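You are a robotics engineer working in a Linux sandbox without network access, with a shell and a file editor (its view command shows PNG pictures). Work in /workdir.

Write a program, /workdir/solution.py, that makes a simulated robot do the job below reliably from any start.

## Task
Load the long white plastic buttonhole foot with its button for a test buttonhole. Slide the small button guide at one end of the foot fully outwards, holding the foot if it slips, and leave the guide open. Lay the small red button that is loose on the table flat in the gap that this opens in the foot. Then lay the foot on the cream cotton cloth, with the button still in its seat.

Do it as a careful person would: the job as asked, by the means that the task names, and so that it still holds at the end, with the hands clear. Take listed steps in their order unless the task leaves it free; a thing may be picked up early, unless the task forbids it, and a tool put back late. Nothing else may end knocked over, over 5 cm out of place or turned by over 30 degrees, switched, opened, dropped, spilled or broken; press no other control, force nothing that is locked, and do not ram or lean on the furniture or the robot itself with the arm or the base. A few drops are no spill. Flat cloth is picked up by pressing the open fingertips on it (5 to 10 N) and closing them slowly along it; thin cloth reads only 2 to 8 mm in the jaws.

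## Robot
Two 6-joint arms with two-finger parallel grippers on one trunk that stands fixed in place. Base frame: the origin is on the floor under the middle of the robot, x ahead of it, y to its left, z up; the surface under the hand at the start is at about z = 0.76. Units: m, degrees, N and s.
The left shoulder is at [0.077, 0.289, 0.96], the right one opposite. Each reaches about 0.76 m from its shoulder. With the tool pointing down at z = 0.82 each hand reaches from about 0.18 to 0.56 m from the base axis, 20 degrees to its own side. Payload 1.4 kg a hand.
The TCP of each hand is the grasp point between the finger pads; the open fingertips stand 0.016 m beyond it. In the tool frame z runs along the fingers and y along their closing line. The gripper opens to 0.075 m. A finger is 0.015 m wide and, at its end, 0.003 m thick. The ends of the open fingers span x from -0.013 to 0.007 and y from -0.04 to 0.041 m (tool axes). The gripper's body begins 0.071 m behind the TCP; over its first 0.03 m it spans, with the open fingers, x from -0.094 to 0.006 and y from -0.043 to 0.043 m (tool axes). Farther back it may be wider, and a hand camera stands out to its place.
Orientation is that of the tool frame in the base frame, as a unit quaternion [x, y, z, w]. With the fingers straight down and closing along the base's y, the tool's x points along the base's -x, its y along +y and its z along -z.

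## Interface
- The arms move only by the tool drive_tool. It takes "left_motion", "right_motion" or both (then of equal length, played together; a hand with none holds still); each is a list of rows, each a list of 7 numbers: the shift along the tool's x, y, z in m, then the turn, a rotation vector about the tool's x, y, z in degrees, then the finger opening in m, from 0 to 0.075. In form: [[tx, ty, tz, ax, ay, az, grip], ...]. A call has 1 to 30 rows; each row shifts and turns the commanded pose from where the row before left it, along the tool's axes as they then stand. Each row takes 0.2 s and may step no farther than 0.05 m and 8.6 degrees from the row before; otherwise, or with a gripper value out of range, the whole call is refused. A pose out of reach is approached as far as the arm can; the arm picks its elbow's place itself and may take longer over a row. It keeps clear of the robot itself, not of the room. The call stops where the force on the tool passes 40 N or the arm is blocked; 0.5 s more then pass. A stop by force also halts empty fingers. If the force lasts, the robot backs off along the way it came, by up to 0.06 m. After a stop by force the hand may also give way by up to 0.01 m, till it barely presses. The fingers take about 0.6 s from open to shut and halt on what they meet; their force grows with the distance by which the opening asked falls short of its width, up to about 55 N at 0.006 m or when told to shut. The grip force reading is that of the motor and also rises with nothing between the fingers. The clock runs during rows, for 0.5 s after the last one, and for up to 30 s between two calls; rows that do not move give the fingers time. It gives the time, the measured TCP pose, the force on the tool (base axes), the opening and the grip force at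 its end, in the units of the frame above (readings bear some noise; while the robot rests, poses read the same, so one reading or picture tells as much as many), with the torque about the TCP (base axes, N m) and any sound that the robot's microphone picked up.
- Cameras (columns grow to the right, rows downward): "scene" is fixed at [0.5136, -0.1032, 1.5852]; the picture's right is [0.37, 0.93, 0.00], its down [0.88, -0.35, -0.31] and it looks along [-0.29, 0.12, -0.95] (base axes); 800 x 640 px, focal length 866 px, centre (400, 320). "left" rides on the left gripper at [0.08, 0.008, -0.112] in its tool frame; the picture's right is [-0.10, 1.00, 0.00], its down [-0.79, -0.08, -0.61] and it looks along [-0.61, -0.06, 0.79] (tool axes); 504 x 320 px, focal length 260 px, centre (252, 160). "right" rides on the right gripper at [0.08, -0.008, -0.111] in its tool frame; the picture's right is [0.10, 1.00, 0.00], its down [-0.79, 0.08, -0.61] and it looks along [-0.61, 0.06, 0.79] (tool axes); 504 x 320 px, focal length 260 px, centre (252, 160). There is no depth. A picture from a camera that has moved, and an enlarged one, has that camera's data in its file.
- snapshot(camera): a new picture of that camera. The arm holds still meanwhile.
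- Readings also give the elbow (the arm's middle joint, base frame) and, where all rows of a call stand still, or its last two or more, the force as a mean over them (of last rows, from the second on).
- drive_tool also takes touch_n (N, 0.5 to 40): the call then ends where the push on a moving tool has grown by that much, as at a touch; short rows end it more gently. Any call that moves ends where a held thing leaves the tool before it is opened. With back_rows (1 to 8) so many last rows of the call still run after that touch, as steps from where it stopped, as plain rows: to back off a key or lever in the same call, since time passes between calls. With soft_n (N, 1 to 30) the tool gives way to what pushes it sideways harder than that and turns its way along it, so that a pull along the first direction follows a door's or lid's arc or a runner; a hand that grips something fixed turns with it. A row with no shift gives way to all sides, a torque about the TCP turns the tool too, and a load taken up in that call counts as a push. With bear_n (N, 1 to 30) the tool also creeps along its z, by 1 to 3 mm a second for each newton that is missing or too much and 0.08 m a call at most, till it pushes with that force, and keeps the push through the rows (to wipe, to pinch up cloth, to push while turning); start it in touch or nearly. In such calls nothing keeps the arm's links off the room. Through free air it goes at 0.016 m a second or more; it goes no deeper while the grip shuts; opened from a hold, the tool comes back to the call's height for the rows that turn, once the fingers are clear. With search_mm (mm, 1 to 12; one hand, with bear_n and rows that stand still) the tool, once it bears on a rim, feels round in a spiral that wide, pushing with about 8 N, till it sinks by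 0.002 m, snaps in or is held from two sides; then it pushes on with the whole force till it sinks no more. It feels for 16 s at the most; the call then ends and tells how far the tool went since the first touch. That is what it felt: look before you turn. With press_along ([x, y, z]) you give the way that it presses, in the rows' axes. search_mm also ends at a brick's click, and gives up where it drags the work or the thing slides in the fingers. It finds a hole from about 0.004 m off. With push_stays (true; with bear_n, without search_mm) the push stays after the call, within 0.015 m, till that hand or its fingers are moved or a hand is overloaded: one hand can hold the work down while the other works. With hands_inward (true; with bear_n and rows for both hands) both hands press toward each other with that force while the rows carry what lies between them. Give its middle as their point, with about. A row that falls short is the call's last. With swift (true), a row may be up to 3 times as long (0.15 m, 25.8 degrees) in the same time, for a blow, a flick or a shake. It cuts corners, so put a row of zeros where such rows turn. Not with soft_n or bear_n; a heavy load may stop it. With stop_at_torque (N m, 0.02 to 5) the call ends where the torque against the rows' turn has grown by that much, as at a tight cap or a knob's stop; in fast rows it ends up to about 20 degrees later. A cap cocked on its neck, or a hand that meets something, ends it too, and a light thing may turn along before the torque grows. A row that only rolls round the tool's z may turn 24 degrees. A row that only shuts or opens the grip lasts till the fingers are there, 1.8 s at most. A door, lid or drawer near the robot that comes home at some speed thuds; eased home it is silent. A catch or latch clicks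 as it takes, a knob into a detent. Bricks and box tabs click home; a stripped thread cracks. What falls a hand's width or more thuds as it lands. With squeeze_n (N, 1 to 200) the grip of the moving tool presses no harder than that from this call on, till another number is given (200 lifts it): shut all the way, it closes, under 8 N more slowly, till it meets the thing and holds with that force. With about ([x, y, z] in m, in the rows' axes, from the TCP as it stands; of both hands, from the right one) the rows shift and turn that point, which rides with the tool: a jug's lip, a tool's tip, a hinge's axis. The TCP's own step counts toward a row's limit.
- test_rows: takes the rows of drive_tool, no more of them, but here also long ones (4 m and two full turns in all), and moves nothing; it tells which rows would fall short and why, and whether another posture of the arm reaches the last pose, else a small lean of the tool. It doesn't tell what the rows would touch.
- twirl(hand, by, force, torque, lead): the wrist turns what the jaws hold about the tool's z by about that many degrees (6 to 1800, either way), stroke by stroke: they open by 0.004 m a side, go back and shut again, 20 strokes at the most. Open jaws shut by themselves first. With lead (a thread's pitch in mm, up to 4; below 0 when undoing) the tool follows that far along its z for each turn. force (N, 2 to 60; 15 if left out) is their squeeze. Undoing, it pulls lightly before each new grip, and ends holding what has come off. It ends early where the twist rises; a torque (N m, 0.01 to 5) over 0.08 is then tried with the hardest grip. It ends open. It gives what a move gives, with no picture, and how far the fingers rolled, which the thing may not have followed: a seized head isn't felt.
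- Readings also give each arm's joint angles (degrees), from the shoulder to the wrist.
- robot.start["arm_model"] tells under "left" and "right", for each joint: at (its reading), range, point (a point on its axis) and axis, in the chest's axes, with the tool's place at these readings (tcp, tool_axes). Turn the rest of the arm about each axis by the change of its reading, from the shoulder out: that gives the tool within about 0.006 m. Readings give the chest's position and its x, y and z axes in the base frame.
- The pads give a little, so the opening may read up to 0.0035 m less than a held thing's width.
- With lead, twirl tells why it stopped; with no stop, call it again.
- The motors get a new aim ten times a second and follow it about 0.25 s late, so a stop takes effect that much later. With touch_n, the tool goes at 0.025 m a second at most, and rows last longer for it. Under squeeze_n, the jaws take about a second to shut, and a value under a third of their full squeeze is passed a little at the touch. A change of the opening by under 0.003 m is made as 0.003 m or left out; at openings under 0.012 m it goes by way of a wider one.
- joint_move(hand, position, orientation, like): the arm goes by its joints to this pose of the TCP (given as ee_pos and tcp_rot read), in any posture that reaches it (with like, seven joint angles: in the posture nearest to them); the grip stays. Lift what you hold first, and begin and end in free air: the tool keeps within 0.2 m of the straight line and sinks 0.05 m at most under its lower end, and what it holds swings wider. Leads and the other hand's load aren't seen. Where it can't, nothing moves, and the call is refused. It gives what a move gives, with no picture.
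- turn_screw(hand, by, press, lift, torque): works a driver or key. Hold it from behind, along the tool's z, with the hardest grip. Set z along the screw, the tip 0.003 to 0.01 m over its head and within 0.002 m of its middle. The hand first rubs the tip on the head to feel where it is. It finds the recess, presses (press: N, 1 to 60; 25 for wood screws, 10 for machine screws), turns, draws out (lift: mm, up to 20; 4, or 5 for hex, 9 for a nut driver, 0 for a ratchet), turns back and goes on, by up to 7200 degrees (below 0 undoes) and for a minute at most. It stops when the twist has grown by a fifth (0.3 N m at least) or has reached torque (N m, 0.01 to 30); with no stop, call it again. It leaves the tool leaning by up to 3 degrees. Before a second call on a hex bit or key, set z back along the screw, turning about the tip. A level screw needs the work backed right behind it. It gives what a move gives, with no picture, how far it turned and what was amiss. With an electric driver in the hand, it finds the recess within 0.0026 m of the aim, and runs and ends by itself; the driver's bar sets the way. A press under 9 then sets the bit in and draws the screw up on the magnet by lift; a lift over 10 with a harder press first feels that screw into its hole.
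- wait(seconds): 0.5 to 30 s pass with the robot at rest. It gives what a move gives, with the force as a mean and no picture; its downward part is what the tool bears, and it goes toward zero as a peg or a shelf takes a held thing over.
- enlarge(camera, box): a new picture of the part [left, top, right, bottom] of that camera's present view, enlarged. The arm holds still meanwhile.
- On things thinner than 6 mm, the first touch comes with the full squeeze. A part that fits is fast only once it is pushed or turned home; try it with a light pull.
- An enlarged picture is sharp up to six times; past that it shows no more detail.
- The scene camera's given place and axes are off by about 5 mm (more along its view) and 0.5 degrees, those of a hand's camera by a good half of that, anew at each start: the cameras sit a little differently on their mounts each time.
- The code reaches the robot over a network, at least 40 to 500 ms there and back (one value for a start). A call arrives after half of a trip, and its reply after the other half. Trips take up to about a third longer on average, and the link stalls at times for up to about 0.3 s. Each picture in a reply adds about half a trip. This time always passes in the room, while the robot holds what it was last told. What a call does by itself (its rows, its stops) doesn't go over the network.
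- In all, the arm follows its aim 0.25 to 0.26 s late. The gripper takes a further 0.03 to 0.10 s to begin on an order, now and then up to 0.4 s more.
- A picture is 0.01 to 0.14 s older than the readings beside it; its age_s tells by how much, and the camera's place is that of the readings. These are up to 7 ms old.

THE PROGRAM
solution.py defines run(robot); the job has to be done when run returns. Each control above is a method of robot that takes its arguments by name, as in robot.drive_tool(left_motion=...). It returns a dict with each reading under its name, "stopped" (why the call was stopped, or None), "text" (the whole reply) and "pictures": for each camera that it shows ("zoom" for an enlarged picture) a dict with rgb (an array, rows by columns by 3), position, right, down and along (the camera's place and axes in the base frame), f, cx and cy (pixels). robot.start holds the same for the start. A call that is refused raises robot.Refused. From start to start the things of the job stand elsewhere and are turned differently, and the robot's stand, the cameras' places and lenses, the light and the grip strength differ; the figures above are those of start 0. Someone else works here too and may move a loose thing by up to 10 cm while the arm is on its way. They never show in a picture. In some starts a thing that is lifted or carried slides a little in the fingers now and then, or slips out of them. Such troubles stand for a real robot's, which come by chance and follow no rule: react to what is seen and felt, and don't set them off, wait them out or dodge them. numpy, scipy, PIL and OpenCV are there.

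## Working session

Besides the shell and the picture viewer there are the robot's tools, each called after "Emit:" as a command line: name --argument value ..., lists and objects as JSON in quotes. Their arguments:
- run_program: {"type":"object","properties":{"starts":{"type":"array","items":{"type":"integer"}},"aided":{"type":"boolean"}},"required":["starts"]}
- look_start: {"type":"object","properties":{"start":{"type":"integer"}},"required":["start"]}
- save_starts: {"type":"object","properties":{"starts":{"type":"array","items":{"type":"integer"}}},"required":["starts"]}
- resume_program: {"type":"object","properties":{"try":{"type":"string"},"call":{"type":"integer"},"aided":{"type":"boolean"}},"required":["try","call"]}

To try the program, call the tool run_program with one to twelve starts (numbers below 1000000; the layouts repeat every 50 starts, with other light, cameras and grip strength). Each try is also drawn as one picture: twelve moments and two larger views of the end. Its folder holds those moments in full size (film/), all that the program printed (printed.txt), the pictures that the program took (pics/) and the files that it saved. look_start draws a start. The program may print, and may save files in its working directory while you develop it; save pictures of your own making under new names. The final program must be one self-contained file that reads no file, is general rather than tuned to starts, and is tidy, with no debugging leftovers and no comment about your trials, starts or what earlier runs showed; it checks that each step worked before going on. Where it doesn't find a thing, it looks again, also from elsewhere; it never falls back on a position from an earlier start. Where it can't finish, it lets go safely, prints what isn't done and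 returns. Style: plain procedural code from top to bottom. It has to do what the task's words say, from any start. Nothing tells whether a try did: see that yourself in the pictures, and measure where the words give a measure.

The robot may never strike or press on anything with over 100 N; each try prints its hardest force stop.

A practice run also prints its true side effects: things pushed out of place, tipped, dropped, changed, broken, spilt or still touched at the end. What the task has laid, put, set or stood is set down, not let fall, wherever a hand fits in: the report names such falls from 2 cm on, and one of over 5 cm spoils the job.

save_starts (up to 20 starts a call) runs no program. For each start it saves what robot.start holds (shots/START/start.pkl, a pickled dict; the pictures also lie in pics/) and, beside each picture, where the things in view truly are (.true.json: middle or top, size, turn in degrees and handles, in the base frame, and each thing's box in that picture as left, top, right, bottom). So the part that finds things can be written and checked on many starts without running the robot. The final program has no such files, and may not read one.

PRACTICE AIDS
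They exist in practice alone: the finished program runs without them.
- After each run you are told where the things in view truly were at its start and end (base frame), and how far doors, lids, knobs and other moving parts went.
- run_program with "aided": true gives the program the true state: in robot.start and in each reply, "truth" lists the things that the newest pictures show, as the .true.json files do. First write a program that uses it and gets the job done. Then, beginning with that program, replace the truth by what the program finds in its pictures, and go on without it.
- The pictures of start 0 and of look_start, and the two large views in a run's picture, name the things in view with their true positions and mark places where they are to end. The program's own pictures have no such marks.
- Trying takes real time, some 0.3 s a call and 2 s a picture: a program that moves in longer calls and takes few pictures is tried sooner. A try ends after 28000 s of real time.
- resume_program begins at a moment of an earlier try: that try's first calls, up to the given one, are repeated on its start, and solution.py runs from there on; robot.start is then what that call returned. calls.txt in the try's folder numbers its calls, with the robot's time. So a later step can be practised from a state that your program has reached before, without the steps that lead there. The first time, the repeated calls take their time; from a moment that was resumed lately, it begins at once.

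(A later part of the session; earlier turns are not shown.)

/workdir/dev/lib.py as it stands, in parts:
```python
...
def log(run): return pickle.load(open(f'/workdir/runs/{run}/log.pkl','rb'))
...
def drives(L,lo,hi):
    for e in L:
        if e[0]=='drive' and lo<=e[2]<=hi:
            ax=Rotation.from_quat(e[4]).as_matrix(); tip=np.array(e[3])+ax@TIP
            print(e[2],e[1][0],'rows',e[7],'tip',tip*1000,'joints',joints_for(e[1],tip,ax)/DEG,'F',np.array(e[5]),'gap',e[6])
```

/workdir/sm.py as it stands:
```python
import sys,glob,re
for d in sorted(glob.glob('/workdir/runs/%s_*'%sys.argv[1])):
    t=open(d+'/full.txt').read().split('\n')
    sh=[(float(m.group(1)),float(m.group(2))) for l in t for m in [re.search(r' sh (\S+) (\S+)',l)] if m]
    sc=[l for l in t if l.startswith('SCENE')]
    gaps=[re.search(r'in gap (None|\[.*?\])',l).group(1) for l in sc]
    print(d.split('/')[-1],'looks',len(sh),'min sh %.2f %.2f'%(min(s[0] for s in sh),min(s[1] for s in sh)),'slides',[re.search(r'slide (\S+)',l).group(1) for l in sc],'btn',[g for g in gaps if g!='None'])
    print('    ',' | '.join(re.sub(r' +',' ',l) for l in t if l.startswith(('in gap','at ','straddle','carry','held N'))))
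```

Emit:
run_program --starts '[39,51,52,53,55,56,58,59]' --aided true

```text
start 39: the program ran to its end; ended at 294 s after 192 calls; force stops 0; side effects: none; picture: runs/017_start39/film.png
truly, at the start (base frame, m): button guide plate middle [0.257, 0.052, 0.763], slid to 0.012 (shut 0.012, open 0.028); small button middle [0.28, 0.114, 0.761], turned -115.0 degrees; button seat top [0.247, 0.053, 0.763], turned 90.0 degrees; white buttonhole foot middle [0.312, 0.05, 0.764], turned 90.0 degrees; cotton sample piece middle [0.47, 0.032, 0.76], its own corners [[0.391, 0.097, 0.761], [0.397, -0.031, 0.76], [0.544, -0.03, 0.761], [0.538, 0.098, 0.76]], 100% lying open; small button middle [0.41, -0.072, 0.761], turned -27.0 degrees; lint brush middle [0.399, 0.308, 0.763], turned -78.0 degrees; buttonhole foot carriage middle [0.338, 0.052, 0.762], slid to -0.0 (shut 0.0, open 0.034); thimble middle [0.48, 0.315, 0.771], turned -90.0 degrees; cloth offcut middle [0.439, 0.218, 0.761], its own corners [[0.398, 0.243, 0.76], [0.43, 0.18, 0.76], [0.479, 0.192, 0.76], [0.447, 0.255, 0.76]], 100% lying open; zigzag presser foot middle [0.465, -0.165, 0.763], turned -90.0 degrees; large button middle [0.515, -0.065, 0.761], turned -77.0 degrees; spare bobbin middle [0.475, -0.225, 0.766], turned -52.0 degrees; tailors chalk middle [0.519, 0.172, 0.763], turned -64.0 degrees; start and stop key middle [0.537, -0.275, 0.946], slid to -0.0 (shut 0.0, open 0.003); reverse key middle [0.537, -0.275, 0.972], slid to -0.0 (shut 0.0, open 0.003)
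truly, at the end (base frame, m): button guide plate middle [0.507, 0.073, 0.764], slid to 0.028 (shut 0.012, open 0.028); small button middle [0.508, 0.068, 0.765], turned 92.0 degrees; button seat top [0.504, 0.069, 0.764], turned -46.0 degrees; white buttonhole foot middle [0.455, 0.025, 0.765], turned -46.0 degrees; cotton sample piece middle [0.47, 0.031, 0.76], its own corners [[0.393, 0.096, 0.761], [0.398, -0.031, 0.76], [0.544, -0.031, 0.761], [0.539, 0.096, 0.76]], 100% lying open; lint brush middle [0.399, 0.308, 0.763], turned -78.0 degrees; thimble middle [0.48, 0.315, 0.771], turned -90.0 degrees; start and stop key middle [0.537, -0.275, 0.946], slid to -0.0 (shut 0.0, open 0.003); reverse key middle [0.537, -0.275, 0.972], slid to -0.0 (shut 0.0, open 0.003); cloth offcut middle [0.439, 0.218, 0.761], its own corners [[0.398, 0.243, 0.76], [0.43, 0.18, 0.76], [0.479, 0.192, 0.76], [0.447, 0.255, 0.76]], 100% lying open; spare bobbin middle [0.475, -0.225, 0.766], turned -52.0 degrees; bobbin cover middle [0.573, -0.3, 0.847], turned -90.0 degrees; sewing machine middle [0.592, -0.37, 0.937], turned -90.0 degrees; thread bobbin middle [0.574, -0.3, 0.84], turned -44.0 degrees; bobbin cover latch middle [0.569, -0.27, 0.847], slid to -0.0 (shut 0.0, open 0.003); creased cotton piece middle [0.478, 0.581, 0.773], its own corners [[0.373, 0.713, 0.774], [0.367, 0.47, 0.783], [0.567, 0.456, 0.774], [0.577, 0.699, 0.773]], 100% lying open
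truly, parts that move: button guide plate slides from 12 (shut) to 28 (open) mm: 12 at the start, 12 to 28 on the way, 28 at the end; buttonhole foot carriage slides from 0 (shut) to 34 (open) mm: -0 at the start, -0.1 to 0.1 on the way, -0 at the end; start and stop key slides from 0 (shut) to 3 (open) mm: -0 at the start, -0 to -0 on the way, -0 at the end; reverse key slides from 0 (shut) to 3 (open) mm: -0 at the start, -0 to -0 on the way, -0 at the end; accessory tray slides from 0 (shut) to 100 (open) mm: 0 at the start, 0 to 0 on the way, 0 at the end; bobbin cover latch slides from 0 (shut) to 3 (open) mm: -0 at the start, -0 to -0 on the way, -0 at the end
Setback: the foot is no longer where it was
Done.

start 51: the program ran to its end; ended at 279 s after 170 calls; force stops 0; side effects: none; picture: runs/017_start51/film.png
truly, at the start (base frame, m): button guide plate middle [0.409, -0.024, 0.763], slid to 0.012 (shut 0.012, open 0.028); small button middle [0.364, 0.129, 0.761], turned -89.0 degrees; button seat top [0.414, -0.032, 0.763], turned -144.0 degrees; white buttonhole foot middle [0.377, 0.022, 0.764], turned -144.0 degrees; cotton sample piece middle [0.52, -0.018, 0.76], its own corners [[0.441, 0.047, 0.761], [0.447, -0.081, 0.76], [0.594, -0.08, 0.761], [0.588, 0.047, 0.76]], 100% lying open; buttonhole foot carriage middle [0.36, 0.041, 0.762], slid to -0.0 (shut 0.0, open 0.034); cloth offcut middle [0.489, 0.167, 0.761], its own corners [[0.448, 0.193, 0.76], [0.48, 0.13, 0.76], [0.529, 0.142, 0.76], [0.497, 0.205, 0.76]], 100% lying open; lint brush middle [0.449, 0.258, 0.763], turned -78.0 degrees; tailors chalk middle [0.569, 0.122, 0.763], turned -64.0 degrees; thimble middle [0.53, 0.265, 0.771], turned -90.0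 degrees; small button middle [0.46, -0.122, 0.761], turned -27.0 degrees; zigzag presser foot middle [0.514, -0.215, 0.763], turned -90.0 degrees; small button middle [0.641, 0.165, 0.765], turned -11.0 degrees; large button middle [0.644, 0.201, 0.765], turned -55.0 degrees; spare bobbin middle [0.525, -0.275, 0.766], turned -52.0 degrees; reverse key middle [0.587, -0.325, 0.972], slid to -0.0 (shut 0.0, open 0.003)
truly, at the end (base frame, m): button guide plate middle [0.558, -0.054, 0.764], slid to 0.0278 (shut 0.012, open 0.028); small button middle [0.553, -0.053, 0.765], turned -107.0 degrees; button seat top [0.553, -0.051, 0.764], turned -133.0 degrees; white buttonhole foot middle [0.506, -0.005, 0.765], turned -133.0 degrees; cotton sample piece middle [0.516, -0.018, 0.761], its own corners [[0.437, 0.045, 0.761], [0.445, -0.082, 0.76], [0.592, -0.077, 0.761], [0.582, 0.05, 0.76]], 100% lying open; lint brush middle [0.449, 0.258, 0.763], turned -78.0 degrees; thimble middle [0.53, 0.265, 0.771], turned -90.0 degrees; spare bobbin middle [0.525, -0.275, 0.766], turned -52.0 degrees; creased cotton piece middle [0.528, 0.531, 0.773], its own corners [[0.423, 0.663, 0.774], [0.417, 0.42, 0.783], [0.617, 0.406, 0.774], [0.627, 0.649, 0.773]], 100% lying open; pressing board middle [0.525, 0.535, 0.766], turned -90.0 degrees; zigzag presser foot middle [0.514, -0.215, 0.763], turned -90.0 degrees; cloth offcut middle [0.489, 0.167, 0.761], its own corners [[0.448, 0.193, 0.76], [0.48, 0.13, 0.76], [0.529, 0.142, 0.76], [0.497, 0.205, 0.76]], 100% lying open; small button middle [0.46, -0.122, 0.761], turned -27.0 degrees; sewing machine middle [0.642, -0.42, 0.937], turned -90.0 degrees; accessory tray middle [0.621, -0.296, 0.812], slid to 0.0 (shut 0.0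, open 0.1); tailors chalk middle [0.569, 0.122, 0.763], turned -64.0 degrees
truly, parts that move: button guide plate slides from 12 (shut) to 28 (open) mm: 12 at the start, 12 to 28 on the way, 27.8 at the end; buttonhole foot carriage slides from 0 (shut) to 34 (open) mm: -0 at the start, -0.1 to 0.1 on the way, -0 at the end; reverse key slides from 0 (shut) to 3 (open) mm: -0 at the start, -0 to -0 on the way, -0 at the end; presser foot lever turns from 0 (shut) to 55 (open) degrees: 0.8 at the start, 0.8 to 0.8 on the way, 0.8 at the end; accessory tray slides from 0 (shut) to 100 (open) mm: 0 at the start, 0 to 0 on the way, 0 at the end
  TEXT 119 ['stopped in row 16 (left hand): the held thing left the tool; the commanded pose is now the measured one']
Setback: the left arm stopped: stopped in row 16 (left hand): the held thing left the tool; the commanded pose is now the measured one
Done.

start 52: the program ran to its end; ended at 194 s after 119 calls; force stops 0; side effects: none; picture: runs/017_start52/film.png
truly, at the start (base frame, m): button guide plate middle [0.326, -0.086, 0.763], slid to 0.012 (shut 0.012, open 0.028); small button middle [0.297, 0.072, 0.761], turned -149.0 degrees; button seat top [0.333, -0.093, 0.763], turned -133.0 degrees; white buttonhole foot middle [0.286, -0.048, 0.764], turned -133.0 degrees; cotton sample piece middle [0.47, -0.018, 0.76], its own corners [[0.391, 0.047, 0.761], [0.397, -0.081, 0.76], [0.544, -0.08, 0.761], [0.538, 0.047, 0.76]], 100% lying open; zigzag presser foot middle [0.464, -0.215, 0.763], turned -90.0 degrees; spare bobbin middle [0.475, -0.275, 0.766], turned -52.0 degrees; small button middle [0.41, -0.122, 0.761], turned -27.0 degrees; buttonhole foot carriage middle [0.266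, -0.032, 0.762], slid to -0.0 (shut 0.0, open 0.034); bobbin cover latch middle [0.569, -0.321, 0.847], slid to -0.0 (shut 0.0, open 0.003); accessory tray middle [0.571, -0.296, 0.812], slid to 0.0 (shut 0.0, open 0.1); bobbin cover middle [0.573, -0.351, 0.847], turned -90.0 degrees; thread bobbin middle [0.574, -0.351, 0.84], turned -44.0 degrees; large button middle [0.515, -0.115, 0.761], turned -77.0 degrees; needle bar middle [0.6, -0.351, 0.918], slid to 0.0 (shut 0.0, open 0.03); presser foot holder middle [0.617, -0.35, 0.879], slid to 0.0001 (shut 0.0, open 0.007)
truly, at the end (base frame, m): button guide plate middle [0.511, -0.055, 0.764], slid to 0.028 (shut 0.012, open 0.028); small button middle [0.506, -0.052, 0.765], turned 107.0 degrees; button seat top [0.507, -0.052, 0.764], turned -132.0 degrees; white buttonhole foot middle [0.459, -0.007, 0.765], turned -132.0 degrees; cotton sample piece middle [0.473, -0.015, 0.761], its own corners [[0.393, 0.047, 0.761], [0.403, -0.08, 0.76], [0.548, -0.075, 0.761], [0.54, 0.053, 0.76]], 100% lying open; lint brush middle [0.399, 0.258, 0.763], turned -78.0 degrees; thread tension dial middle [0.534, -0.387, 1.008], turned to 0.0 degrees (shut -50.0, open 50.0); start and stop key middle [0.537, -0.325, 0.946], slid to -0.0 (shut 0.0, open 0.003); reverse key middle [0.537, -0.325, 0.972], slid to -0.0 (shut 0.0, open 0.003); spare bobbin middle [0.475, -0.275, 0.766], turned -52.0 degrees; thimble middle [0.48, 0.265, 0.771], turned -90.0 degrees; creased cotton piece middle [0.478, 0.531, 0.773], its own corners [[0.373, 0.663, 0.774], [0.367, 0.42, 0.783], [0.567, 0.406, 0.774], [0.577, 0.649, 0.773]], 100% lying open; pressing board middle [0.475, 0.535, 0.766], turned -90.0 degrees; zigzag presser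 foot middle [0.464, -0.215, 0.763], turned -90.0 degrees; bobbin cover middle [0.573, -0.351, 0.847], turned -90.0 degrees; bobbin cover latch middle [0.569, -0.321, 0.847], slid to -0.0 (shut 0.0, open 0.003)
truly, parts that move: button guide plate slides from 12 (shut) to 28 (open) mm: 12 at the start, 12 to 28 on the way, 28 at the end; buttonhole foot carriage slides from 0 (shut) to 34 (open) mm: -0 at the start, -0.1 to 0.1 on the way, -0 at the end; bobbin cover latch slides from 0 (shut) to 3 (open) mm: -0 at the start, -0 to -0 on the way, -0 at the end; accessory tray slides from 0 (shut) to 100 (open) mm: 0 at the start, 0 to 0 on the way, 0 at the end; needle bar slides from 0 (shut) to 30 (open) mm: 0 at the start, 0 to 0 on the way, 0 at the end; presser foot holder slides from 0 (shut) to 7 (open) mm: 0.1 at the start, 0.1 to 0.1 on the way, 0.1 at the end; presser foot lever turns from 0 (shut) to 55 (open) degrees: 0.8 at the start, 0.8 to 0.8 on the way, 0.8 at the end; thread tension dial turns from -50 (shut) to 50 (open) degrees: 0 at the start, 0 to 0 on the way, 0 at the end
Done.

start 53: the program ran to its end; ended at 437 s after 248 calls; force stops 0; side effects: none; picture: runs/017_start53/film.png
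truly, at the start (base frame, m): button guide plate middle [0.281, -0.017, 0.763], slid to 0.012 (shut 0.012, open 0.028); small button middle [0.384, 0.087, 0.761], turned 112.0 degrees; button seat top [0.271, -0.014, 0.763], turned 77.0 degrees; white buttonhole foot middle [0.335, -0.031, 0.764], turned 77.0 degrees; cotton sample piece middle [0.52, -0.068, 0.76], its own corners [[0.441, -0.003, 0.761], [0.447, -0.131, 0.76], [0.594, -0.13, 0.761], [0.588, -0.003, 0.76]], 100% lying open; small button middle [0.46, -0.172, 0.761], turned -27.0 degrees; buttonhole foot carriage middle [0.36, -0.035, 0.762], slid to -0.0 (shut 0.0, open 0.034); zigzag presser foot middle [0.514, -0.265, 0.763], turned -90.0 degrees; large button middle [0.565, -0.165, 0.761], turned -77.0 degrees; spare bobbin middle [0.525, -0.325, 0.766], turned -52.0 degrees; lint brush middle [0.449, 0.208, 0.763], turned -78.0 degrees; cloth offcut middle [0.489, 0.117, 0.761], its own corners [[0.448, 0.143, 0.76], [0.48, 0.08, 0.76], [0.529, 0.092, 0.76], [0.497, 0.155, 0.76]], 100% lying open; tailors chalk middle [0.569, 0.072, 0.763], turned -64.0 degrees; accessory tray middle [0.621, -0.346, 0.812], slid to 0.0 (shut 0.0, open 0.1); bobbin cover latch middle [0.619, -0.371, 0.847], slid to -0.0 (shut 0.0, open 0.003); bobbin cover middle [0.623, -0.401, 0.847], turned -90.0 degrees
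truly, at the end (base frame, m): button guide plate middle [0.475, -0.034, 0.764], slid to 0.028 (shut 0.012, open 0.028); small button middle [0.479, -0.033, 0.765], turned 113.0 degrees; button seat top [0.48, -0.036, 0.764], turned 53.0 degrees; white buttonhole foot middle [0.532, -0.077, 0.765], turned 53.0 degrees; cotton sample piece middle [0.522, -0.065, 0.761], its own corners [[0.446, 0.001, 0.761], [0.449, -0.126, 0.76], [0.595, -0.128, 0.761], [0.592, -0.001, 0.76]], 100% lying open; lint brush middle [0.449, 0.208, 0.763], turned -78.0 degrees; spare bobbin middle [0.525, -0.325, 0.766], turned -52.0 degrees; creased cotton piece middle [0.528, 0.481, 0.773], its own corners [[0.423, 0.613, 0.774], [0.417, 0.37, 0.783], [0.617, 0.356, 0.774], [0.627, 0.599, 0.773]], 100% lying open; zigzag presser foot middle [0.514, -0.265, 0.763], turned -90.0 degrees; pressing board middle [0.525, 0.485, 0.766], turned -90.0 degrees; small button middle [0.46, -0.172, 0.761], turned -27.0 degrees; thimble middle [0.53, 0.215, 0.771], turned -90.0 degrees; bobbin cover latch middle [0.619, -0.371, 0.847], slid to -0.0 (shut 0.0, open 0.003); bobbin cover middle [0.623, -0.401, 0.847], turned -90.0 degrees; accessory tray middle [0.621, -0.346, 0.812], slid to 0.0 (shut 0.0, open 0.1); cloth offcut middle [0.489, 0.117, 0.761], its own corners [[0.448, 0.143, 0.76], [0.48, 0.08, 0.76], [0.529, 0.092, 0.76], [0.497, 0.155, 0.76]], 100% lying open
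truly, parts that move: button guide plate slides from 12 (shut) to 28 (open) mm: 12 at the start, 12 to 28 on the way, 28 at the end; buttonhole foot carriage slides from 0 (shut) to 34 (open) mm: -0 at the start, -0.1 to 0.1 on the way, -0 at the end; accessory tray slides from 0 (shut) to 100 (open) mm: 0 at the start, 0 to 0 on the way, 0 at the end; bobbin cover latch slides from 0 (shut) to 3 (open) mm: -0 at the start, -0 to -0 on the way, -0 at the end
Setback: the foot is no longer where it was
Setback: the foot is no longer where it was
Done.

start 55: the program ran to its end; ended at 242 s after 171 calls; force stops 0; side effects: none; picture: runs/017_start55/film.png
truly, at the start (base frame, m): button guide plate middle [0.377, 0.009, 0.764], slid to 0.012 (shut 0.012, open 0.028); small button middle [0.367, 0.097, 0.761], turned 19.0 degrees; button seat top [0.385, 0.003, 0.763], turned -119.0 degrees; white buttonhole foot middle [0.329, 0.037, 0.765], turned -119.0 degrees; cotton sample piece middle [0.47, -0.018, 0.76], its own corners [[0.391, 0.047, 0.761], [0.397, -0.081, 0.76], [0.544, -0.08, 0.761], [0.538, 0.048, 0.76]], 100% lying open; small button middle [0.41, -0.122, 0.761], turned -27.0 degrees; lint brush middle [0.399, 0.258, 0.763], turned -78.0 degrees; cloth offcut middle [0.439, 0.168, 0.761], its own corners [[0.398, 0.193, 0.76], [0.43, 0.13, 0.76], [0.479, 0.142, 0.76], [0.447, 0.205, 0.76]], 100% lying open; buttonhole foot carriage middle [0.306, 0.048, 0.762], slid to 0.0 (shut 0.0, open 0.034); thimble middle [0.48, 0.265, 0.771], turned -90.0 degrees; large button middle [0.515, -0.115, 0.761], turned -77.0 degrees; tailors chalk middle [0.519, 0.122, 0.763], turned -64.0 degrees; spare bobbin middle [0.475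, -0.275, 0.766], turned -52.0 degrees; small button middle [0.591, 0.165, 0.765], turned -11.0 degrees; large button middle [0.594, 0.201, 0.765], turned -55.0 degrees; small button middle [0.611, 0.194, 0.765], turned -51.0 degrees
truly, at the end (base frame, m): button guide plate middle [0.51, -0.048, 0.764], slid to 0.0278 (shut 0.012, open 0.028); small button middle [0.504, -0.041, 0.765], turned 11.0 degrees; button seat top [0.505, -0.045, 0.764], turned -129.0 degrees; white buttonhole foot middle [0.456, -0.002, 0.765], turned -129.0 degrees; cotton sample piece middle [0.469, -0.016, 0.76], its own corners [[0.387, 0.043, 0.761], [0.402, -0.083, 0.76], [0.548, -0.072, 0.761], [0.533, 0.055, 0.76]], 100% lying open; lint brush middle [0.399, 0.258, 0.763], turned -78.0 degrees; start and stop key middle [0.537, -0.325, 0.946], slid to -0.0 (shut 0.0, open 0.003); reverse key middle [0.537, -0.325, 0.972], slid to -0.0 (shut 0.0, open 0.003); spare bobbin middle [0.475, -0.275, 0.766], turned -52.0 degrees; thimble middle [0.48, 0.265, 0.771], turned -90.0 degrees; creased cotton piece middle [0.478, 0.531, 0.773], its own corners [[0.373, 0.663, 0.774], [0.367, 0.42, 0.783], [0.567, 0.406, 0.774], [0.577, 0.649, 0.773]], 100% lying open; zigzag presser foot middle [0.465, -0.215, 0.763], turned -90.0 degrees; pressing board middle [0.475, 0.535, 0.766], turned -90.0 degrees; bobbin cover middle [0.573, -0.35, 0.847], turned -90.0 degrees; bobbin cover latch middle [0.569, -0.32, 0.847], slid to -0.0 (shut 0.0, open 0.003); thread bobbin middle [0.574, -0.35, 0.84], turned -44.0 degrees
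truly, parts that move: button guide plate slides from 12 (shut) to 28 (open) mm: 12 at the start, 12 to 28 on the way, 27.8 at the end; buttonhole foot carriage slides from 0 (shut) to 34 (open) mm: 0 at the start, -0.1 to 0 on the way, -0 at the end; accessory tray slides from 0 (shut) to 100 (open) mm: 0 at the start, 0 to 0 on the way, 0 at the end; needle bar slides from 0 (shut) to 30 (open) mm: 0 at the start, 0 to 0 on the way, 0 at the end; start and stop key slides from 0 (shut) to 3 (open) mm: -0 at the start, -0 to -0 on the way, -0 at the end; reverse key slides from 0 (shut) to 3 (open) mm: -0 at the start, -0 to -0 on the way, -0 at the end; bobbin cover latch slides from 0 (shut) to 3 (open) mm: -0 at the start, -0 to -0 on the way, -0 at the end
  TEXT 118 ['stopped in row 18 (right hand): the held thing left the tool; the commanded pose is now the measured one']
Setback: the right arm stopped: stopped in row 18 (right hand): the held thing left the tool; the commanded pose is now the measured one
Done.

start 56: the program ran to its end; ended at 226 s after 175 calls; force stops 0; side effects: none; picture: runs/017_start56/film.png
truly, at the start (base frame, m): button guide plate middle [0.311, -0.007, 0.763], slid to 0.012 (shut 0.012, open 0.028); small button middle [0.406, 0.01, 0.761], turned -161.0 degrees; button seat top [0.307, 0.002, 0.763], turned 29.0 degrees; white buttonhole foot middle [0.337, -0.056, 0.764], turned 29.0 degrees; cotton sample piece middle [0.52, -0.068, 0.76], its own corners [[0.441, -0.003, 0.761], [0.447, -0.131, 0.76], [0.594, -0.13, 0.761], [0.588, -0.003, 0.76]], 100% lying open; buttonhole foot carriage middle [0.352, -0.077, 0.762], slid to -0.0 (shut 0.0, open 0.034); small button middle [0.46, -0.172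, 0.761], turned -27.0 degrees; cloth offcut middle [0.489, 0.117, 0.761], its own corners [[0.448, 0.143, 0.76], [0.48, 0.08, 0.76], [0.529, 0.092, 0.76], [0.497, 0.155, 0.76]], 100% lying open; lint brush middle [0.449, 0.208, 0.763], turned -78.0 degrees; zigzag presser foot middle [0.514, -0.265, 0.763], turned -90.0 degrees; large button middle [0.565, -0.165, 0.761], turned -77.0 degrees; spare bobbin middle [0.525, -0.325, 0.766], turned -52.0 degrees; thimble middle [0.53, 0.215, 0.771], turned -90.0 degrees; tailors chalk middle [0.569, 0.072, 0.763], turned -64.0 degrees; accessory tray middle [0.621, -0.346, 0.812], slid to 0.0 (shut 0.0, open 0.1); bobbin cover latch middle [0.619, -0.371, 0.847], slid to -0.0 (shut 0.0, open 0.003)
truly, at the end (base frame, m): button guide plate middle [0.471, -0.038, 0.764], slid to 0.0278 (shut 0.012, open 0.028); small button middle [0.476, -0.043, 0.765], turned -122.0 degrees; button seat top [0.476, -0.04, 0.764], turned 51.0 degrees; white buttonhole foot middle [0.526, -0.083, 0.765], turned 51.0 degrees; cotton sample piece middle [0.517, -0.072, 0.76], its own corners [[0.437, -0.009, 0.761], [0.446, -0.136, 0.76], [0.593, -0.131, 0.761], [0.584, -0.004, 0.76]], 100% lying open; lint brush middle [0.449, 0.208, 0.763], turned -78.0 degrees; creased cotton piece middle [0.528, 0.481, 0.773], its own corners [[0.423, 0.613, 0.774], [0.417, 0.37, 0.783], [0.617, 0.356, 0.774], [0.627, 0.599, 0.773]], 100% lying open; pressing board middle [0.525, 0.485, 0.766], turned -90.0 degrees; zigzag presser foot middle [0.514, -0.265, 0.763], turned -90.0 degrees; small button middle [0.46, -0.172, 0.761], turned -27.0 degrees; thimble middle [0.53, 0.215, 0.771], turned -90.0 degrees; bobbin cover latch middle [0.619, -0.371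, 0.847], slid to -0.0 (shut 0.0, open 0.003); bobbin cover middle [0.623, -0.401, 0.847], turned -90.0 degrees; accessory tray middle [0.621, -0.346, 0.812], slid to 0.0 (shut 0.0, open 0.1); cloth offcut middle [0.489, 0.117, 0.761], its own corners [[0.448, 0.143, 0.76], [0.48, 0.08, 0.76], [0.529, 0.092, 0.76], [0.497, 0.155, 0.76]], 100% lying open; sewing machine middle [0.642, -0.47, 0.937], turned -90.0 degrees
truly, parts that move: button guide plate slides from 12 (shut) to 28 (open) mm: 12 at the start, 12 to 28 on the way, 27.8 at the end; buttonhole foot carriage slides from 0 (shut) to 34 (open) mm: -0 at the start, -0.1 to 0.1 on the way, -0 at the end; accessory tray slides from 0 (shut) to 100 (open) mm: 0 at the start, 0 to 0 on the way, 0 at the end; bobbin cover latch slides from 0 (shut) to 3 (open) mm: -0 at the start, -0 to -0 on the way, -0 at the end
Done.

start 58: the program ran to its end; ended at 182 s after 126 calls; force stops 0; side effects: none; picture: runs/017_start58/film.png
truly, at the start (base frame, m): button guide plate middle [0.405, -0.011, 0.763], slid to 0.012 (shut 0.012, open 0.028); small button middle [0.382, 0.032, 0.761], turned -20.0 degrees; button seat top [0.416, -0.011, 0.763], turned -86.0 degrees; white buttonhole foot middle [0.35, -0.014, 0.764], turned -86.0 degrees; cotton sample piece middle [0.52, -0.068, 0.76], its own corners [[0.441, -0.003, 0.761], [0.447, -0.131, 0.76], [0.594, -0.13, 0.761], [0.588, -0.003, 0.76]], 100% lying open; buttonhole foot carriage middle [0.325, -0.017, 0.762], slid to -0.0 (shut 0.0, open 0.034); lint brush middle [0.449, 0.208, 0.763], turned -78.0 degrees; cloth offcut middle [0.489, 0.117, 0.761], its own corners [[0.448, 0.143, 0.76], [0.48, 0.08, 0.76], [0.529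, 0.092, 0.76], [0.497, 0.155, 0.76]], 100% lying open; thimble middle [0.53, 0.215, 0.771], turned -90.0 degrees; tailors chalk middle [0.569, 0.072, 0.763], turned -64.0 degrees; small button middle [0.46, -0.172, 0.761], turned -27.0 degrees; zigzag presser foot middle [0.514, -0.265, 0.763], turned -90.0 degrees; small button middle [0.641, 0.115, 0.765], turned -11.0 degrees; large button middle [0.644, 0.151, 0.765], turned -55.0 degrees; large button middle [0.565, -0.165, 0.761], turned -77.0 degrees; reverse key middle [0.587, -0.375, 0.972], slid to -0.0 (shut 0.0, open 0.003)
truly, at the end (base frame, m): button guide plate middle [0.483, -0.033, 0.764], slid to 0.0277 (shut 0.012, open 0.028); small button middle [0.488, -0.033, 0.765], turned 144.0 degrees; button seat top [0.488, -0.036, 0.764], turned 47.0 degrees; white buttonhole foot middle [0.534, -0.083, 0.765], turned 47.0 degrees; cotton sample piece middle [0.524, -0.064, 0.76], its own corners [[0.448, 0.003, 0.761], [0.449, -0.124, 0.76], [0.595, -0.129, 0.761], [0.595, -0.001, 0.76]], 100% lying open; lint brush middle [0.449, 0.208, 0.763], turned -78.0 degrees; zigzag presser foot middle [0.514, -0.265, 0.763], turned -90.0 degrees; creased cotton piece middle [0.528, 0.481, 0.773], its own corners [[0.423, 0.613, 0.774], [0.417, 0.37, 0.783], [0.617, 0.356, 0.774], [0.627, 0.599, 0.773]], 100% lying open; pressing board middle [0.525, 0.485, 0.766], turned -90.0 degrees; small button middle [0.46, -0.172, 0.761], turned -27.0 degrees; thimble middle [0.53, 0.215, 0.771], turned -90.0 degrees; accessory tray middle [0.621, -0.346, 0.812], slid to 0.0 (shut 0.0, open 0.1); cloth offcut middle [0.489, 0.117, 0.761], its own corners [[0.448, 0.143, 0.76], [0.48, 0.08, 0.76], [0.529, 0.092, 0.76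], [0.497, 0.155, 0.76]], 100% lying open; sewing machine middle [0.642, -0.47, 0.937], turned -90.0 degrees; large button middle [0.565, -0.165, 0.761], turned -77.0 degrees; buttonhole foot carriage middle [0.554, -0.099, 0.762], slid to -0.0 (shut 0.0, open 0.034)
truly, parts that move: button guide plate slides from 12 (shut) to 28 (open) mm: 12 at the start, 12 to 28 on the way, 27.7 at the end; buttonhole foot carriage slides from 0 (shut) to 34 (open) mm: -0 at the start, -0.1 to -0 on the way, -0 at the end; reverse key slides from 0 (shut) to 3 (open) mm: -0 at the start, -0 to -0 on the way, -0 at the end; start and stop key slides from 0 (shut) to 3 (open) mm: -0 at the start, -0 to -0 on the way, -0 at the end; accessory tray slides from 0 (shut) to 100 (open) mm: 0 at the start, 0 to 0 on the way, 0 at the end
Done.

start 59: the program ran to its end; ended at 287 s after 157 calls; force stops 10, the hardest at 40 N; side effects: sample cloth is still touched; button was dropped, not set down; white buttonhole foot was let fall 4 cm into its place; picture: runs/017_start59/film.png
truly, at the start (base frame, m): button guide plate middle [0.328, -0.043, 0.763], slid to 0.012 (shut 0.012, open 0.028); small button middle [0.378, 0.063, 0.761], turned -58.0 degrees; button seat top [0.317, -0.041, 0.763], turned 86.0 degrees; white buttonhole foot middle [0.382, -0.047, 0.764], turned 86.0 degrees; cotton sample piece middle [0.57, -0.018, 0.76], its own corners [[0.491, 0.047, 0.761], [0.497, -0.081, 0.76], [0.644, -0.08, 0.761], [0.638, 0.047, 0.76]], 100% lying open; lint brush middle [0.499, 0.258, 0.763], turned -78.0 degrees; cloth offcut middle [0.539, 0.167, 0.761], its own corners [[0.498, 0.193, 0.76], [0.53, 0.13, 0.76], [0.579, 0.142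, 0.76], [0.547, 0.205, 0.76]], 100% lying open; buttonhole foot carriage middle [0.408, -0.047, 0.762], slid to -0.0 (shut 0.0, open 0.034); thimble middle [0.58, 0.265, 0.771], turned -90.0 degrees; small button middle [0.51, -0.122, 0.761], turned -27.0 degrees; tailors chalk middle [0.619, 0.122, 0.763], turned -64.0 degrees; zigzag presser foot middle [0.564, -0.215, 0.763], turned -90.0 degrees; spare bobbin middle [0.575, -0.275, 0.766], turned -52.0 degrees; small button middle [0.691, 0.165, 0.765], turned -11.0 degrees; large button middle [0.694, 0.201, 0.765], turned -55.0 degrees; large button middle [0.615, -0.115, 0.761], turned -77.0 degrees
truly, at the end (base frame, m): button guide plate middle [0.569, -0.021, 0.764], slid to 0.0159 (shut 0.012, open 0.028); small button middle [0.606, 0.046, 0.762], turned -149.0 degrees; button seat top [0.563, -0.023, 0.764], turned 118.0 degrees; white buttonhole foot middle [0.621, 0.007, 0.765], turned 118.0 degrees; cotton sample piece middle [0.571, -0.02, 0.761], its own corners [[0.488, 0.038, 0.761], [0.504, -0.089, 0.76], [0.65, -0.075, 0.761], [0.634, 0.051, 0.76]], 100% lying open; small button middle [0.51, -0.122, 0.761], turned -27.0 degrees; large button middle [0.615, -0.115, 0.761], turned -77.0 degrees; buttonhole foot carriage middle [0.643, 0.02, 0.762], slid to -0.0 (shut 0.0, open 0.034); zigzag presser foot middle [0.564, -0.215, 0.763], turned -90.0 degrees; tailors chalk middle [0.619, 0.122, 0.763], turned -64.0 degrees; cloth offcut middle [0.539, 0.167, 0.761], its own corners [[0.498, 0.193, 0.76], [0.53, 0.13, 0.76], [0.579, 0.142, 0.76], [0.547, 0.205, 0.76]], 100% lying open; shirt placket strip middle [0.747, 0.0, 0.761], its own corners [[0.692, -0.117, 0.76], [0.782, -0.123, 0.76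], [0.796, 0.115, 0.762], [0.707, 0.12, 0.763]], 100% lying open; spare bobbin middle [0.575, -0.275, 0.766], turned -52.0 degrees; small button middle [0.691, 0.165, 0.765], turned -11.0 degrees; accessory tray middle [0.671, -0.296, 0.812], slid to 0.0 (shut 0.0, open 0.1); large button middle [0.694, 0.201, 0.765], turned -55.0 degrees
truly, parts that move: button guide plate slides from 12 (shut) to 28 (open) mm: 12 at the start, 12 to 28 on the way, 15.9 at the end; buttonhole foot carriage slides from 0 (shut) to 34 (open) mm: -0 at the start, -0.1 to 0.1 on the way, -0 at the end; accessory tray slides from 0 (shut) to 100 (open) mm: 0 at the start, 0 to 0 on the way, 0 at the end
limit at 40 N (the readings are from after the stop); the commanded pose is now the measured one']
Setback: the right arm stopped: stopped in row 4 (right hand): the force on the tool passed its limit at 40 N (the readings are from after the stop); the commanded pose is now the measured one
  TEXT 152 ['stops so far: 5, the hardest at 40 N']
Setback: a pose lies out of the right hand's reach
  TEXT 153 ['stops so far: 6, the hardest at 40 N', 'stopped in row 3 (right hand): the force on the tool passed its limit at 40 N (the readings are from after the stop); the commanded pose is now the measured one']
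Setback: the right arm stopped: stopped in row 3 (right hand): the force on the tool passed its limit at 40 N (the readings are from after the stop); the commanded pose is now the measured one
  TEXT 154 ['stops so far: 7, the hardest at 40 N', 'stopped in row 3 (right hand): the force on the tool passed its limit at 40 N (the readings are from after the stop); the commanded pose is now the measured one']
Setback: the right arm stopped: stopped in row 3 (right hand): the force on the tool passed its limit at 40 N (the readings are from after the stop); the commanded pose is now the measured one
  TEXT 155 ['stops so far: 8, the hardest at 40 N', 'stopped in row 3 (right hand): the force on the tool passed its limit at 40 N (the readings are from after the stop); the commanded pose is now the measured one']
Setback: the right arm stopped: stopped in row 3 (right hand): the force on the tool passed its limit at 40 N (the readings are from after the stop); the commanded pose is now the measured one
  TEXT 156 ['stops so far: 9, the hardest at 40 N', 'stopped in row 3 (right hand): the force on the tool passed its limit at 40 N (the readings are from after the stop); the commanded pose is now the measured one']
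Setback: the right arm stopped: stopped in row 3 (right hand): the force on the tool passed its limit at 40 N (the readings are from after the stop); the commanded pose is now the measured one
  TEXT 157 ['stops so far: 10, the hardest at 40 N', 'stopped in row 3 (right hand): the force on the tool passed its limit at 40 N (the readings are from after the stop); the commanded pose is now the measured one']
Setback: the right arm stopped: stopped in row 3 (right hand): the force on the tool passed its limit at 40 N (the readings are from after the stop); the commanded pose is now the measured one
Not done: open the button guide; lay the foot on the cloth
```

```bash
cd /workdir; python sm.py 017 | cut -c1-330; grep -n "" runs/017_start59/full.txt | sed -n '/^[0-9]*:carry/,$p' | cut -c1-210 | head -40; cat > dev/t.py <<'E'
exec(open('dev/lib.py').read())
A=log('017_start59'); drives(A,98,150)
E
python dev/t.py | cut -c1-150
```

```text
017_start39 looks 24 min sh 0.81 0.60 slides ['-0.5', '-0.1', '-0.2', '16.0', '16.0', '15.7'] btn ['[67.7 -0.5  3. ]', '[68. -3.  3.]']
     carry 0.0 -0.012 3.141592653589793 5 | straddle [ 2.6 -1.8 -0.4] | in gap [ 0.7 -0. -1.8] | at button [-3.4 2.2 -0. ] | at button [ 1.4 -0.7 -0. ] | at seat [-0.6 -0.2 -0.1] | carry 0.0 0.026000000000000002 3.141592653589793 0 | straddle [ 2.4 -0.1 -0.3]
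017_start51 looks 20 min sh 0.76 0.45 slides ['-0.5', '15.6', '15.4', '15.2', '15.2'] btn ['[66.6 -0.5  3. ]', '[66.8 -1.5  3. ]', '[66.4 -2.2  3. ]']
     in gap [-0. 1.4 -2.2] | at button [-2.2 1.7 0. ] | at seat [ 0.8 -0.5 -0.9] | carry 14.999999999999998 -0.012 0 3 | straddle [-0.2 0.4 -0.9] | carry 14.999999999999998 -0.012 0 3 | straddle [-0.3 -0. -0.6]
017_start52 looks 15 min sh 0.82 0.48 slides ['-0.4', '15.6', '15.5', '15.3'] btn ['[65.2 -1.9  3. ]', '[65.3 -0.7  3. ]']
     in gap [ 0.1 0.1 -1.2] | at button [-0.6 0.3 -0. ] | at seat [-0.4 -0.8 -1.5] | carry 0.0 0.026000000000000002 3.141592653589793 3 | straddle [-0.1 -0.7 -0.9]
017_start53 looks 29 min sh 0.84 0.45 slides ['-0.5', '-0.5', '-0.5', '-0.4', '15.4', '15.5', '15.5', '15.9'] btn ['[68.3 -4.1  3. ]', '[68.4  1.6  3. ]', '[68.9 -2.2  3. ]']
     carry 0.0 -0.012 3.141592653589793 5 | carry 0.0 -0.012 3.141592653589793 4 | straddle [-0. 1.5 -0.6] | in gap [-0.2 0.7 -1.7] | at button [-4.5 1. 0. ] | at button [ 2. 1.3 -0. ] | at seat [-0.1 0.1 -3.4] | straddle [ 1.1 -0.3 -2.6] | carry 0.0 0.026000000000000002 0 1 | straddle [ 0.2 0.7 -0.8]
017_start55 looks 21 min sh 0.77 0.47 slides ['-0.6', '15.6', '15.3', '15.1', '15.3'] btn ['[64.7  2.6  3. ]', '[62.3  3.3  3. ]', '[62.5  3.3  3. ]']
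     in gap [-0.5 -2.5 -2.9] | at button [-1.8 -0.1 -0. ] | at seat [-1.3 0.4 -0.7] | carry 0.0 0.026000000000000002 0 3 | straddle [ 0.3 -0.5 -1.6] | carry 0.0 0.026000000000000002 0 3 | straddle [-1.4 -0.1 -0.1]
017_start56 looks 24 min sh 0.80 0.47 slides ['-0.3', '15.7', '15.5', '15.5', '15.6'] btn ['[63.4  5.2  3. ]', '[63.6 -0.7  3. ]', '[64.   1.8  3. ]']
     in gap [-0.2 -1.6 -1.8] | at button [-0.8 -1.5 -0. ] | at seat [-1.7 0. -1.5] | straddle [ 0. -0.5 -0.9] | carry 0.0 0.026000000000000002 0 1 | straddle [-0.9 0.1 -1. ]
017_start58 looks 16 min sh 0.90 0.75 slides ['0.1', '16.1', '15.8', '15.4'] btn ['[67.5 -0.4  3. ]', '[67.5 -2.6  3. ]']
     in gap [1. 1.3 0.6] | at button [-0.1 0.4 -0. ] | at seat [ 0.6 -0.5 0.5] | carry 0.0 0.026000000000000002 0 1 | straddle [ 1. -0.4 -0. ]
017_start59 looks 20 min sh 0.61 0.64 slides ['-0.5', '15.5', '15.6', '14.5', '13.5', '13.5'] btn ['[66.7 -0.5  3. ]', '[63.6  0.8  3. ]', '[63.   0.3  3. ]', '[63.   0.3  3. ]']
     in gap [-0.1 0.5 -2.4] | at button [ 0.9 2.3 -0. ] | at seat [-1.7 -0.7 -3.1] | carry 20.0 0.026000000000000002 3.141592653589793 2 | straddle [-0.5 -0.7 -1. ]
34:carry 20.0 0.026000000000000002 3.141592653589793 2
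35:  look 90 r tip in foot [24.9 -0.3 25.3] moved [-0.   0.   4.5] slide 15.6 sh 0.90 0.85 skew [0.3 2.1]
36:  look 95 r tip in foot [26.3 -0.8 14.2] moved [ 0.1 -0.7  0.2] slide 15.6 sh 0.99 0.84 skew [0.3 2.1]
37:  sank 0.9138208865642206
38:  look 99 r tip in foot [25.5 -0.7  1. ] moved [ 0.5 -1.6 -0.7] slide 15.6 sh 0.96 0.84 skew [0.3 2.1]
39:straddle [-0.5 -0.7 -1. ]
40:  grip 100 0.0 gap 0.02 [361.4 -33.  767. ] 165.6
41:  grip 101 0.0 gap 0.02 [361.3 -33.3 766.9] 167.2
42:  pic 103 tip [360.  -35.1 780.1] gap 0.02
43:  pic 105 tip [559.4 -13.1 777.9] gap 0.02
44:  sank 0.8231070496071968
45:  pic 108 tip [561.4 -12.1 768.1] gap 0.02
46:  pic 115 tip [566.7  -9.  796.5] gap 0.032
47:SCENE foot [584.5 -11.6 760. ] yaw -139.5 slide 14.5 shares 0.99 1.00 button None in gap [63.6  0.8  3. ] cloth [571. -27. 760.] 0 0.89
48:  look 122 r tip in foot [ 28.  -18.   52.8] moved [1.8 0.3 5.8] slide 14.5 sh 0.94 0.90 skew [-0.2  3.3]
49:  look 124 r tip in foot [30.3 10.3 61. ] moved [ 0.9 -2.1 -1.2] slide 14.5 sh 0.64 0.64 skew [-0.1  3.9]
50:Setback: the foot is no longer where it was
51:SCENE foot [586.1  -9.9 760. ] yaw -138.6 slide 13.5 shares 1.00 1.00 button None in gap [63.   0.3  3. ] cloth [574. -27. 760.] 3 0.90
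52:  look 135 r tip in foot [ 26.3 -14.5  58.7] moved [0.2 1.  1.6] slide 13.5 sh 0.94 0.85 skew [0.1 3.7]
53:Setback: the foot is no longer where it was
54:SCENE foot [586.1  -9.9 760. ] yaw -138.6 slide 13.5 shares 1.00 1.00 button None in gap [63.   0.3  3. ] cloth [574. -27. 760.] 3 0.90
55:  look 144 r tip in foot [ 26.3 -14.6  57. ] moved [-1.1  3.2  1.9] slide 13.5 sh 0.94 0.91 skew [0.1 3.9]
56:  look 146 r tip in foot [29.9  9.5 60.4] moved [ 1.  -2.8 -1.2] slide 13.5 sh 0.61 0.79 skew [0.1 3.7]
57:  TEXT 147 ['stops so far: 1, the hardest at 40 N', 'stopped in row 16 (right hand): the force on the tool passed its limit at 40 N (the readings are from after the stop); the commanded pose is now the measu
58:Setback: the right arm stopped: stopped in row 16 (right hand): the force on the tool passed its limit at 40 N (the readings are from after the stop); the commanded pose is now the measured one
59:  TEXT 148 ['stops so far: 2, the hardest at 40 N', 'stopped in row 4 (right hand): the force on the tool passed its limit at 40 N (the readings are from after the stop); the commanded pose is now the measur
60:Setback: the right arm stopped: stopped in row 4 (right hand): the force on the tool passed its limit at 40 N (the readings are from after the stop); the commanded pose is now the measured one
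61:  TEXT 149 ['stops so far: 3, the hardest at 40 N', 'stopped in row 3 (right hand): the force on the tool passed its limit at 40 N (the readings are from after the stop); the commanded pose is now the measur
62:Setback: the right arm stopped: stopped in row 3 (right hand): the force on the tool passed its limit at 40 N (the readings are from after the stop); the commanded pose is now the measured one
63:  TEXT 150 ['stops so far: 4, the hardest at 40 N', 'stopped in row 4 (right hand): the force on the tool passed its limit at 40 N (the readings are from after the stop); the commanded pose is now the measur
64:Setback: the right arm stopped: stopped in row 4 (right hand): the force on the tool passed its limit at 40 N (the readings are from after the stop); the commanded pose is now the measured one
65:  TEXT 151 ['stops so far: 5, the hardest at 40 N', 'stopped in row 4 (right hand): the force on the tool passed its limit at 40 N (the readings are from after the stop); the commanded pose is now the measur
66:Setback: the right arm stopped: stopped in row 4 (right hand): the force on the tool passed its limit at 40 N (the readings are from after the stop); the commanded pose is now the measured one
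67:  TEXT 152 ['stops so far: 5, the hardest at 40 N']
68:Setback: a pose lies out of the right hand's reach
69:  TEXT 153 ['stops so far: 6, the hardest at 40 N', 'stopped in row 3 (right hand): the force on the tool passed its limit at 40 N (the readings are from after the stop); the commanded pose is now the measur
70:Setback: the right arm stopped: stopped in row 3 (right hand): the force on the tool passed its limit at 40 N (the readings are from after the stop); the commanded pose is now the measured one
71:  TEXT 154 ['stops so far: 7, the hardest at 40 N', 'stopped in row 3 (right hand): the force on the tool passed its limit at 40 N (the readings are from after the stop); the commanded pose is now the measur
72:Setback: the right arm stopped: stopped in row 3 (right hand): the force on the tool passed its limit at 40 N (the readings are from after the stop); the commanded pose is now the measured one
73:  TEXT 155 ['stops so far: 8, the hardest at 40 N', 'stopped in row 3 (right hand): the force on the tool passed its limit at 40 N (the readings are from after the stop); the commanded pose is now the measur
98 r rows 2 tip [360.87 -34.13 766.56] joints [ 43.97  32.97 109.62  21.86 -15.63  48.13] F [-2.3 -2.3  1.5] gap 0.034
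100 r rows 4 tip [361.4  -32.97 766.97] joints [ 44.01  32.95 109.58  21.68 -15.56  48.14] F [0.4 0.2 0.5] gap 0.02
101 r rows 4 tip [361.3  -33.27 766.87] joints [ 43.99  32.91 109.67  21.62 -15.56  48.12] F [-1.6 -1.2  0.1] gap 0.02
102 r rows 6 tip [360.   -35.09 780.13] joints [ 43.95  31.17 108.72  24.89 -15.61  48.15] F [ 0.7  0.6 -2.8] gap 0.02
104 r rows 25 tip [559.42 -13.08 777.9 ] joints [29.49 70.18 37.6  50.19  3.61 -9.86] F [-12.7  -6.4  -0.1] gap 0.02
106 r rows 6 tip [561.56 -11.84 768.88] joints [ 29.45  70.24  39.7   47.3    3.78 -10.13] F [7.5 4.1 3.1] gap 0.02
107 r rows 4 tip [561.4  -12.06 768.05] joints [ 29.43  70.64  39.04  47.79   3.83 -10.16] F [-2.6  0.2  3.6] gap 0.02
109 r rows 2 tip [562.65 -10.51 771.38] joints [ 29.48  70.85  37.94  48.42   3.89 -10.12] F [-3.  -1.2 -0.1] gap 0.02
110 r rows 4 tip [563.18 -10.7  771.6 ] joints [ 29.44  70.78  38.05  48.27   3.89 -10.16] F [-7.8 -4.5  0.1] gap 0.0228
111 r rows 4 tip [563.5   -9.89 772.91] joints [ 29.5   70.82  37.69  48.47   3.85 -10.1 ] F [-7.5 -5.3  0.7] gap 0.0256
112 r rows 4 tip [564.33  -9.78 772.32] joints [ 29.48  71.01  37.48  48.38   3.84 -10.12] F [0.2 0.9 1.2] gap 0.0288
113 r rows 4 tip [564.23  -9.68 772.22] joints [ 29.49  70.99  37.53  48.34   3.83 -10.11] F [1.2 0.  0.8] gap 0.032
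114 r rows 4 tip [566.73  -9.01 796.47] joints [ 29.41  70.67  32.77  52.95   3.91 -10.2 ] F [3.1 2.6 0. ] gap 0.032
116 r rows 2 tip [566.47  -9.81 808.49] joints [ 29.36  70.08  31.25  54.94   3.89 -10.14] F [-13.   -7.4  -0.4] gap 0.032
117 r rows 17 tip [ 272.76 -379.63  928.81] joints [-20.17  -1.85 114.09  65.47  -0.41  -0.14] F [ 1.1 -1.4 -0.9] gap 0.0752
121 r rows 17 tip [546.77   3.22 820.21] joints [ 35.79  59.22  51.23  45.18 -21.14  41.31] F [-11.6  -8.5  -0.7] gap 0.0752
123 r rows 14 tip [564.15 -22.14 827.16] joints [ 25.02  57.72  52.92  43.59  21.09 -41.1 ] F [-12.5  -4.   -0.8] gap 0.0752
125 r rows 15 tip [527.   -39.74 792.52] joints [ 33.76  67.52  39.08  70.69   0.17 -96.44] F [13.4  8.3 -1.5] gap 0.0
127 r rows 2 tip [528.66 -37.53 799.83] joints [ 33.86  67.09  38.31  71.22   0.18 -96.55] F [10.8  7.4  0. ] gap 0.0
128 r rows 2 tip [530.58 -36.99 818.24] joints [ 33.83  67.11  34.16  74.88   0.06 -96.47] F [-8.4 -5.4 -0.9] gap 0.0
129 r rows 26 tip [ 272.56 -380.4   930.75] joints [-20.68  -4.02 115.46  64.16   0.13  -0.74] F [ 3.2 -1.   1.4] gap 0.0752
133 r rows 17 tip [552.38   4.99 826.98] joints [ 35.42  58.01  52.55  43.02 -20.52  41.08] F [-10.9  -8.5  -1.2] gap 0.0752
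134 r rows 2 tip [553.06   1.81 826.48] joints [ 35.26  58.15  52.34  43.45 -20.97  41.24] F [-4.8 -4.6  0.3] gap 0.0752
136 r rows 14 tip [567.52 -21.59 827.67] joints [ 25.08  58.03  52.33  43.35  20.6  -41.22] F [-10.8  -3.7  -0.4] gap 0.0752
138 r rows 21 tip [ 269.43 -379.01  927.64] joints [-20.5   -4.24 116.42  63.85  -0.08  -0.56] F [ 1.7 -0.8 -1.9] gap 0.0752
142 r rows 17 tip [551.5    2.25 823.9 ] joints [ 35.39  57.66  53.92  42.19 -21.    41.23] F [-11.3  -9.2  -0.2] gap 0.0752
143 r rows 2 tip [551.9    3.89 825.  ] joints [ 35.5   58.04  52.95  42.75 -20.93  40.86] F [2.  0.7 0.3] gap 0.0752
145 r rows 14 tip [565.84 -19.39 827.25] joints [ 25.35  58.19  52.04  43.68  20.62 -41.25] F [-3.7 -1.3 -0.8] gap 0.0752
147 r rows 16 tip [540.78 -31.74 771.38] joints [ 32.48  77.11  24.27  74.15   3.77 -90.19] F [ 8.3  5.7 -0.7] gap 0.0
148 r rows 4 tip [542.26 -32.68 773.39] joints [ 32.29  76.35  25.37  73.46   3.85 -90.21] F [-6.1 -2.9 -1.5] gap 0.0
149 r rows 3 tip [537.95 -35.01 767.66] joints [ 32.37  77.59  24.08  74.9    3.73 -90.24] F [-5.9 -3.1 -1.5] gap 0.0
150 r rows 4 tip [538.19 -33.89 765.96] joints [ 32.47  77.55  24.56  74.29   3.69 -90.23] F [-0.7 -0.2 -1.8] gap 0.0
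```

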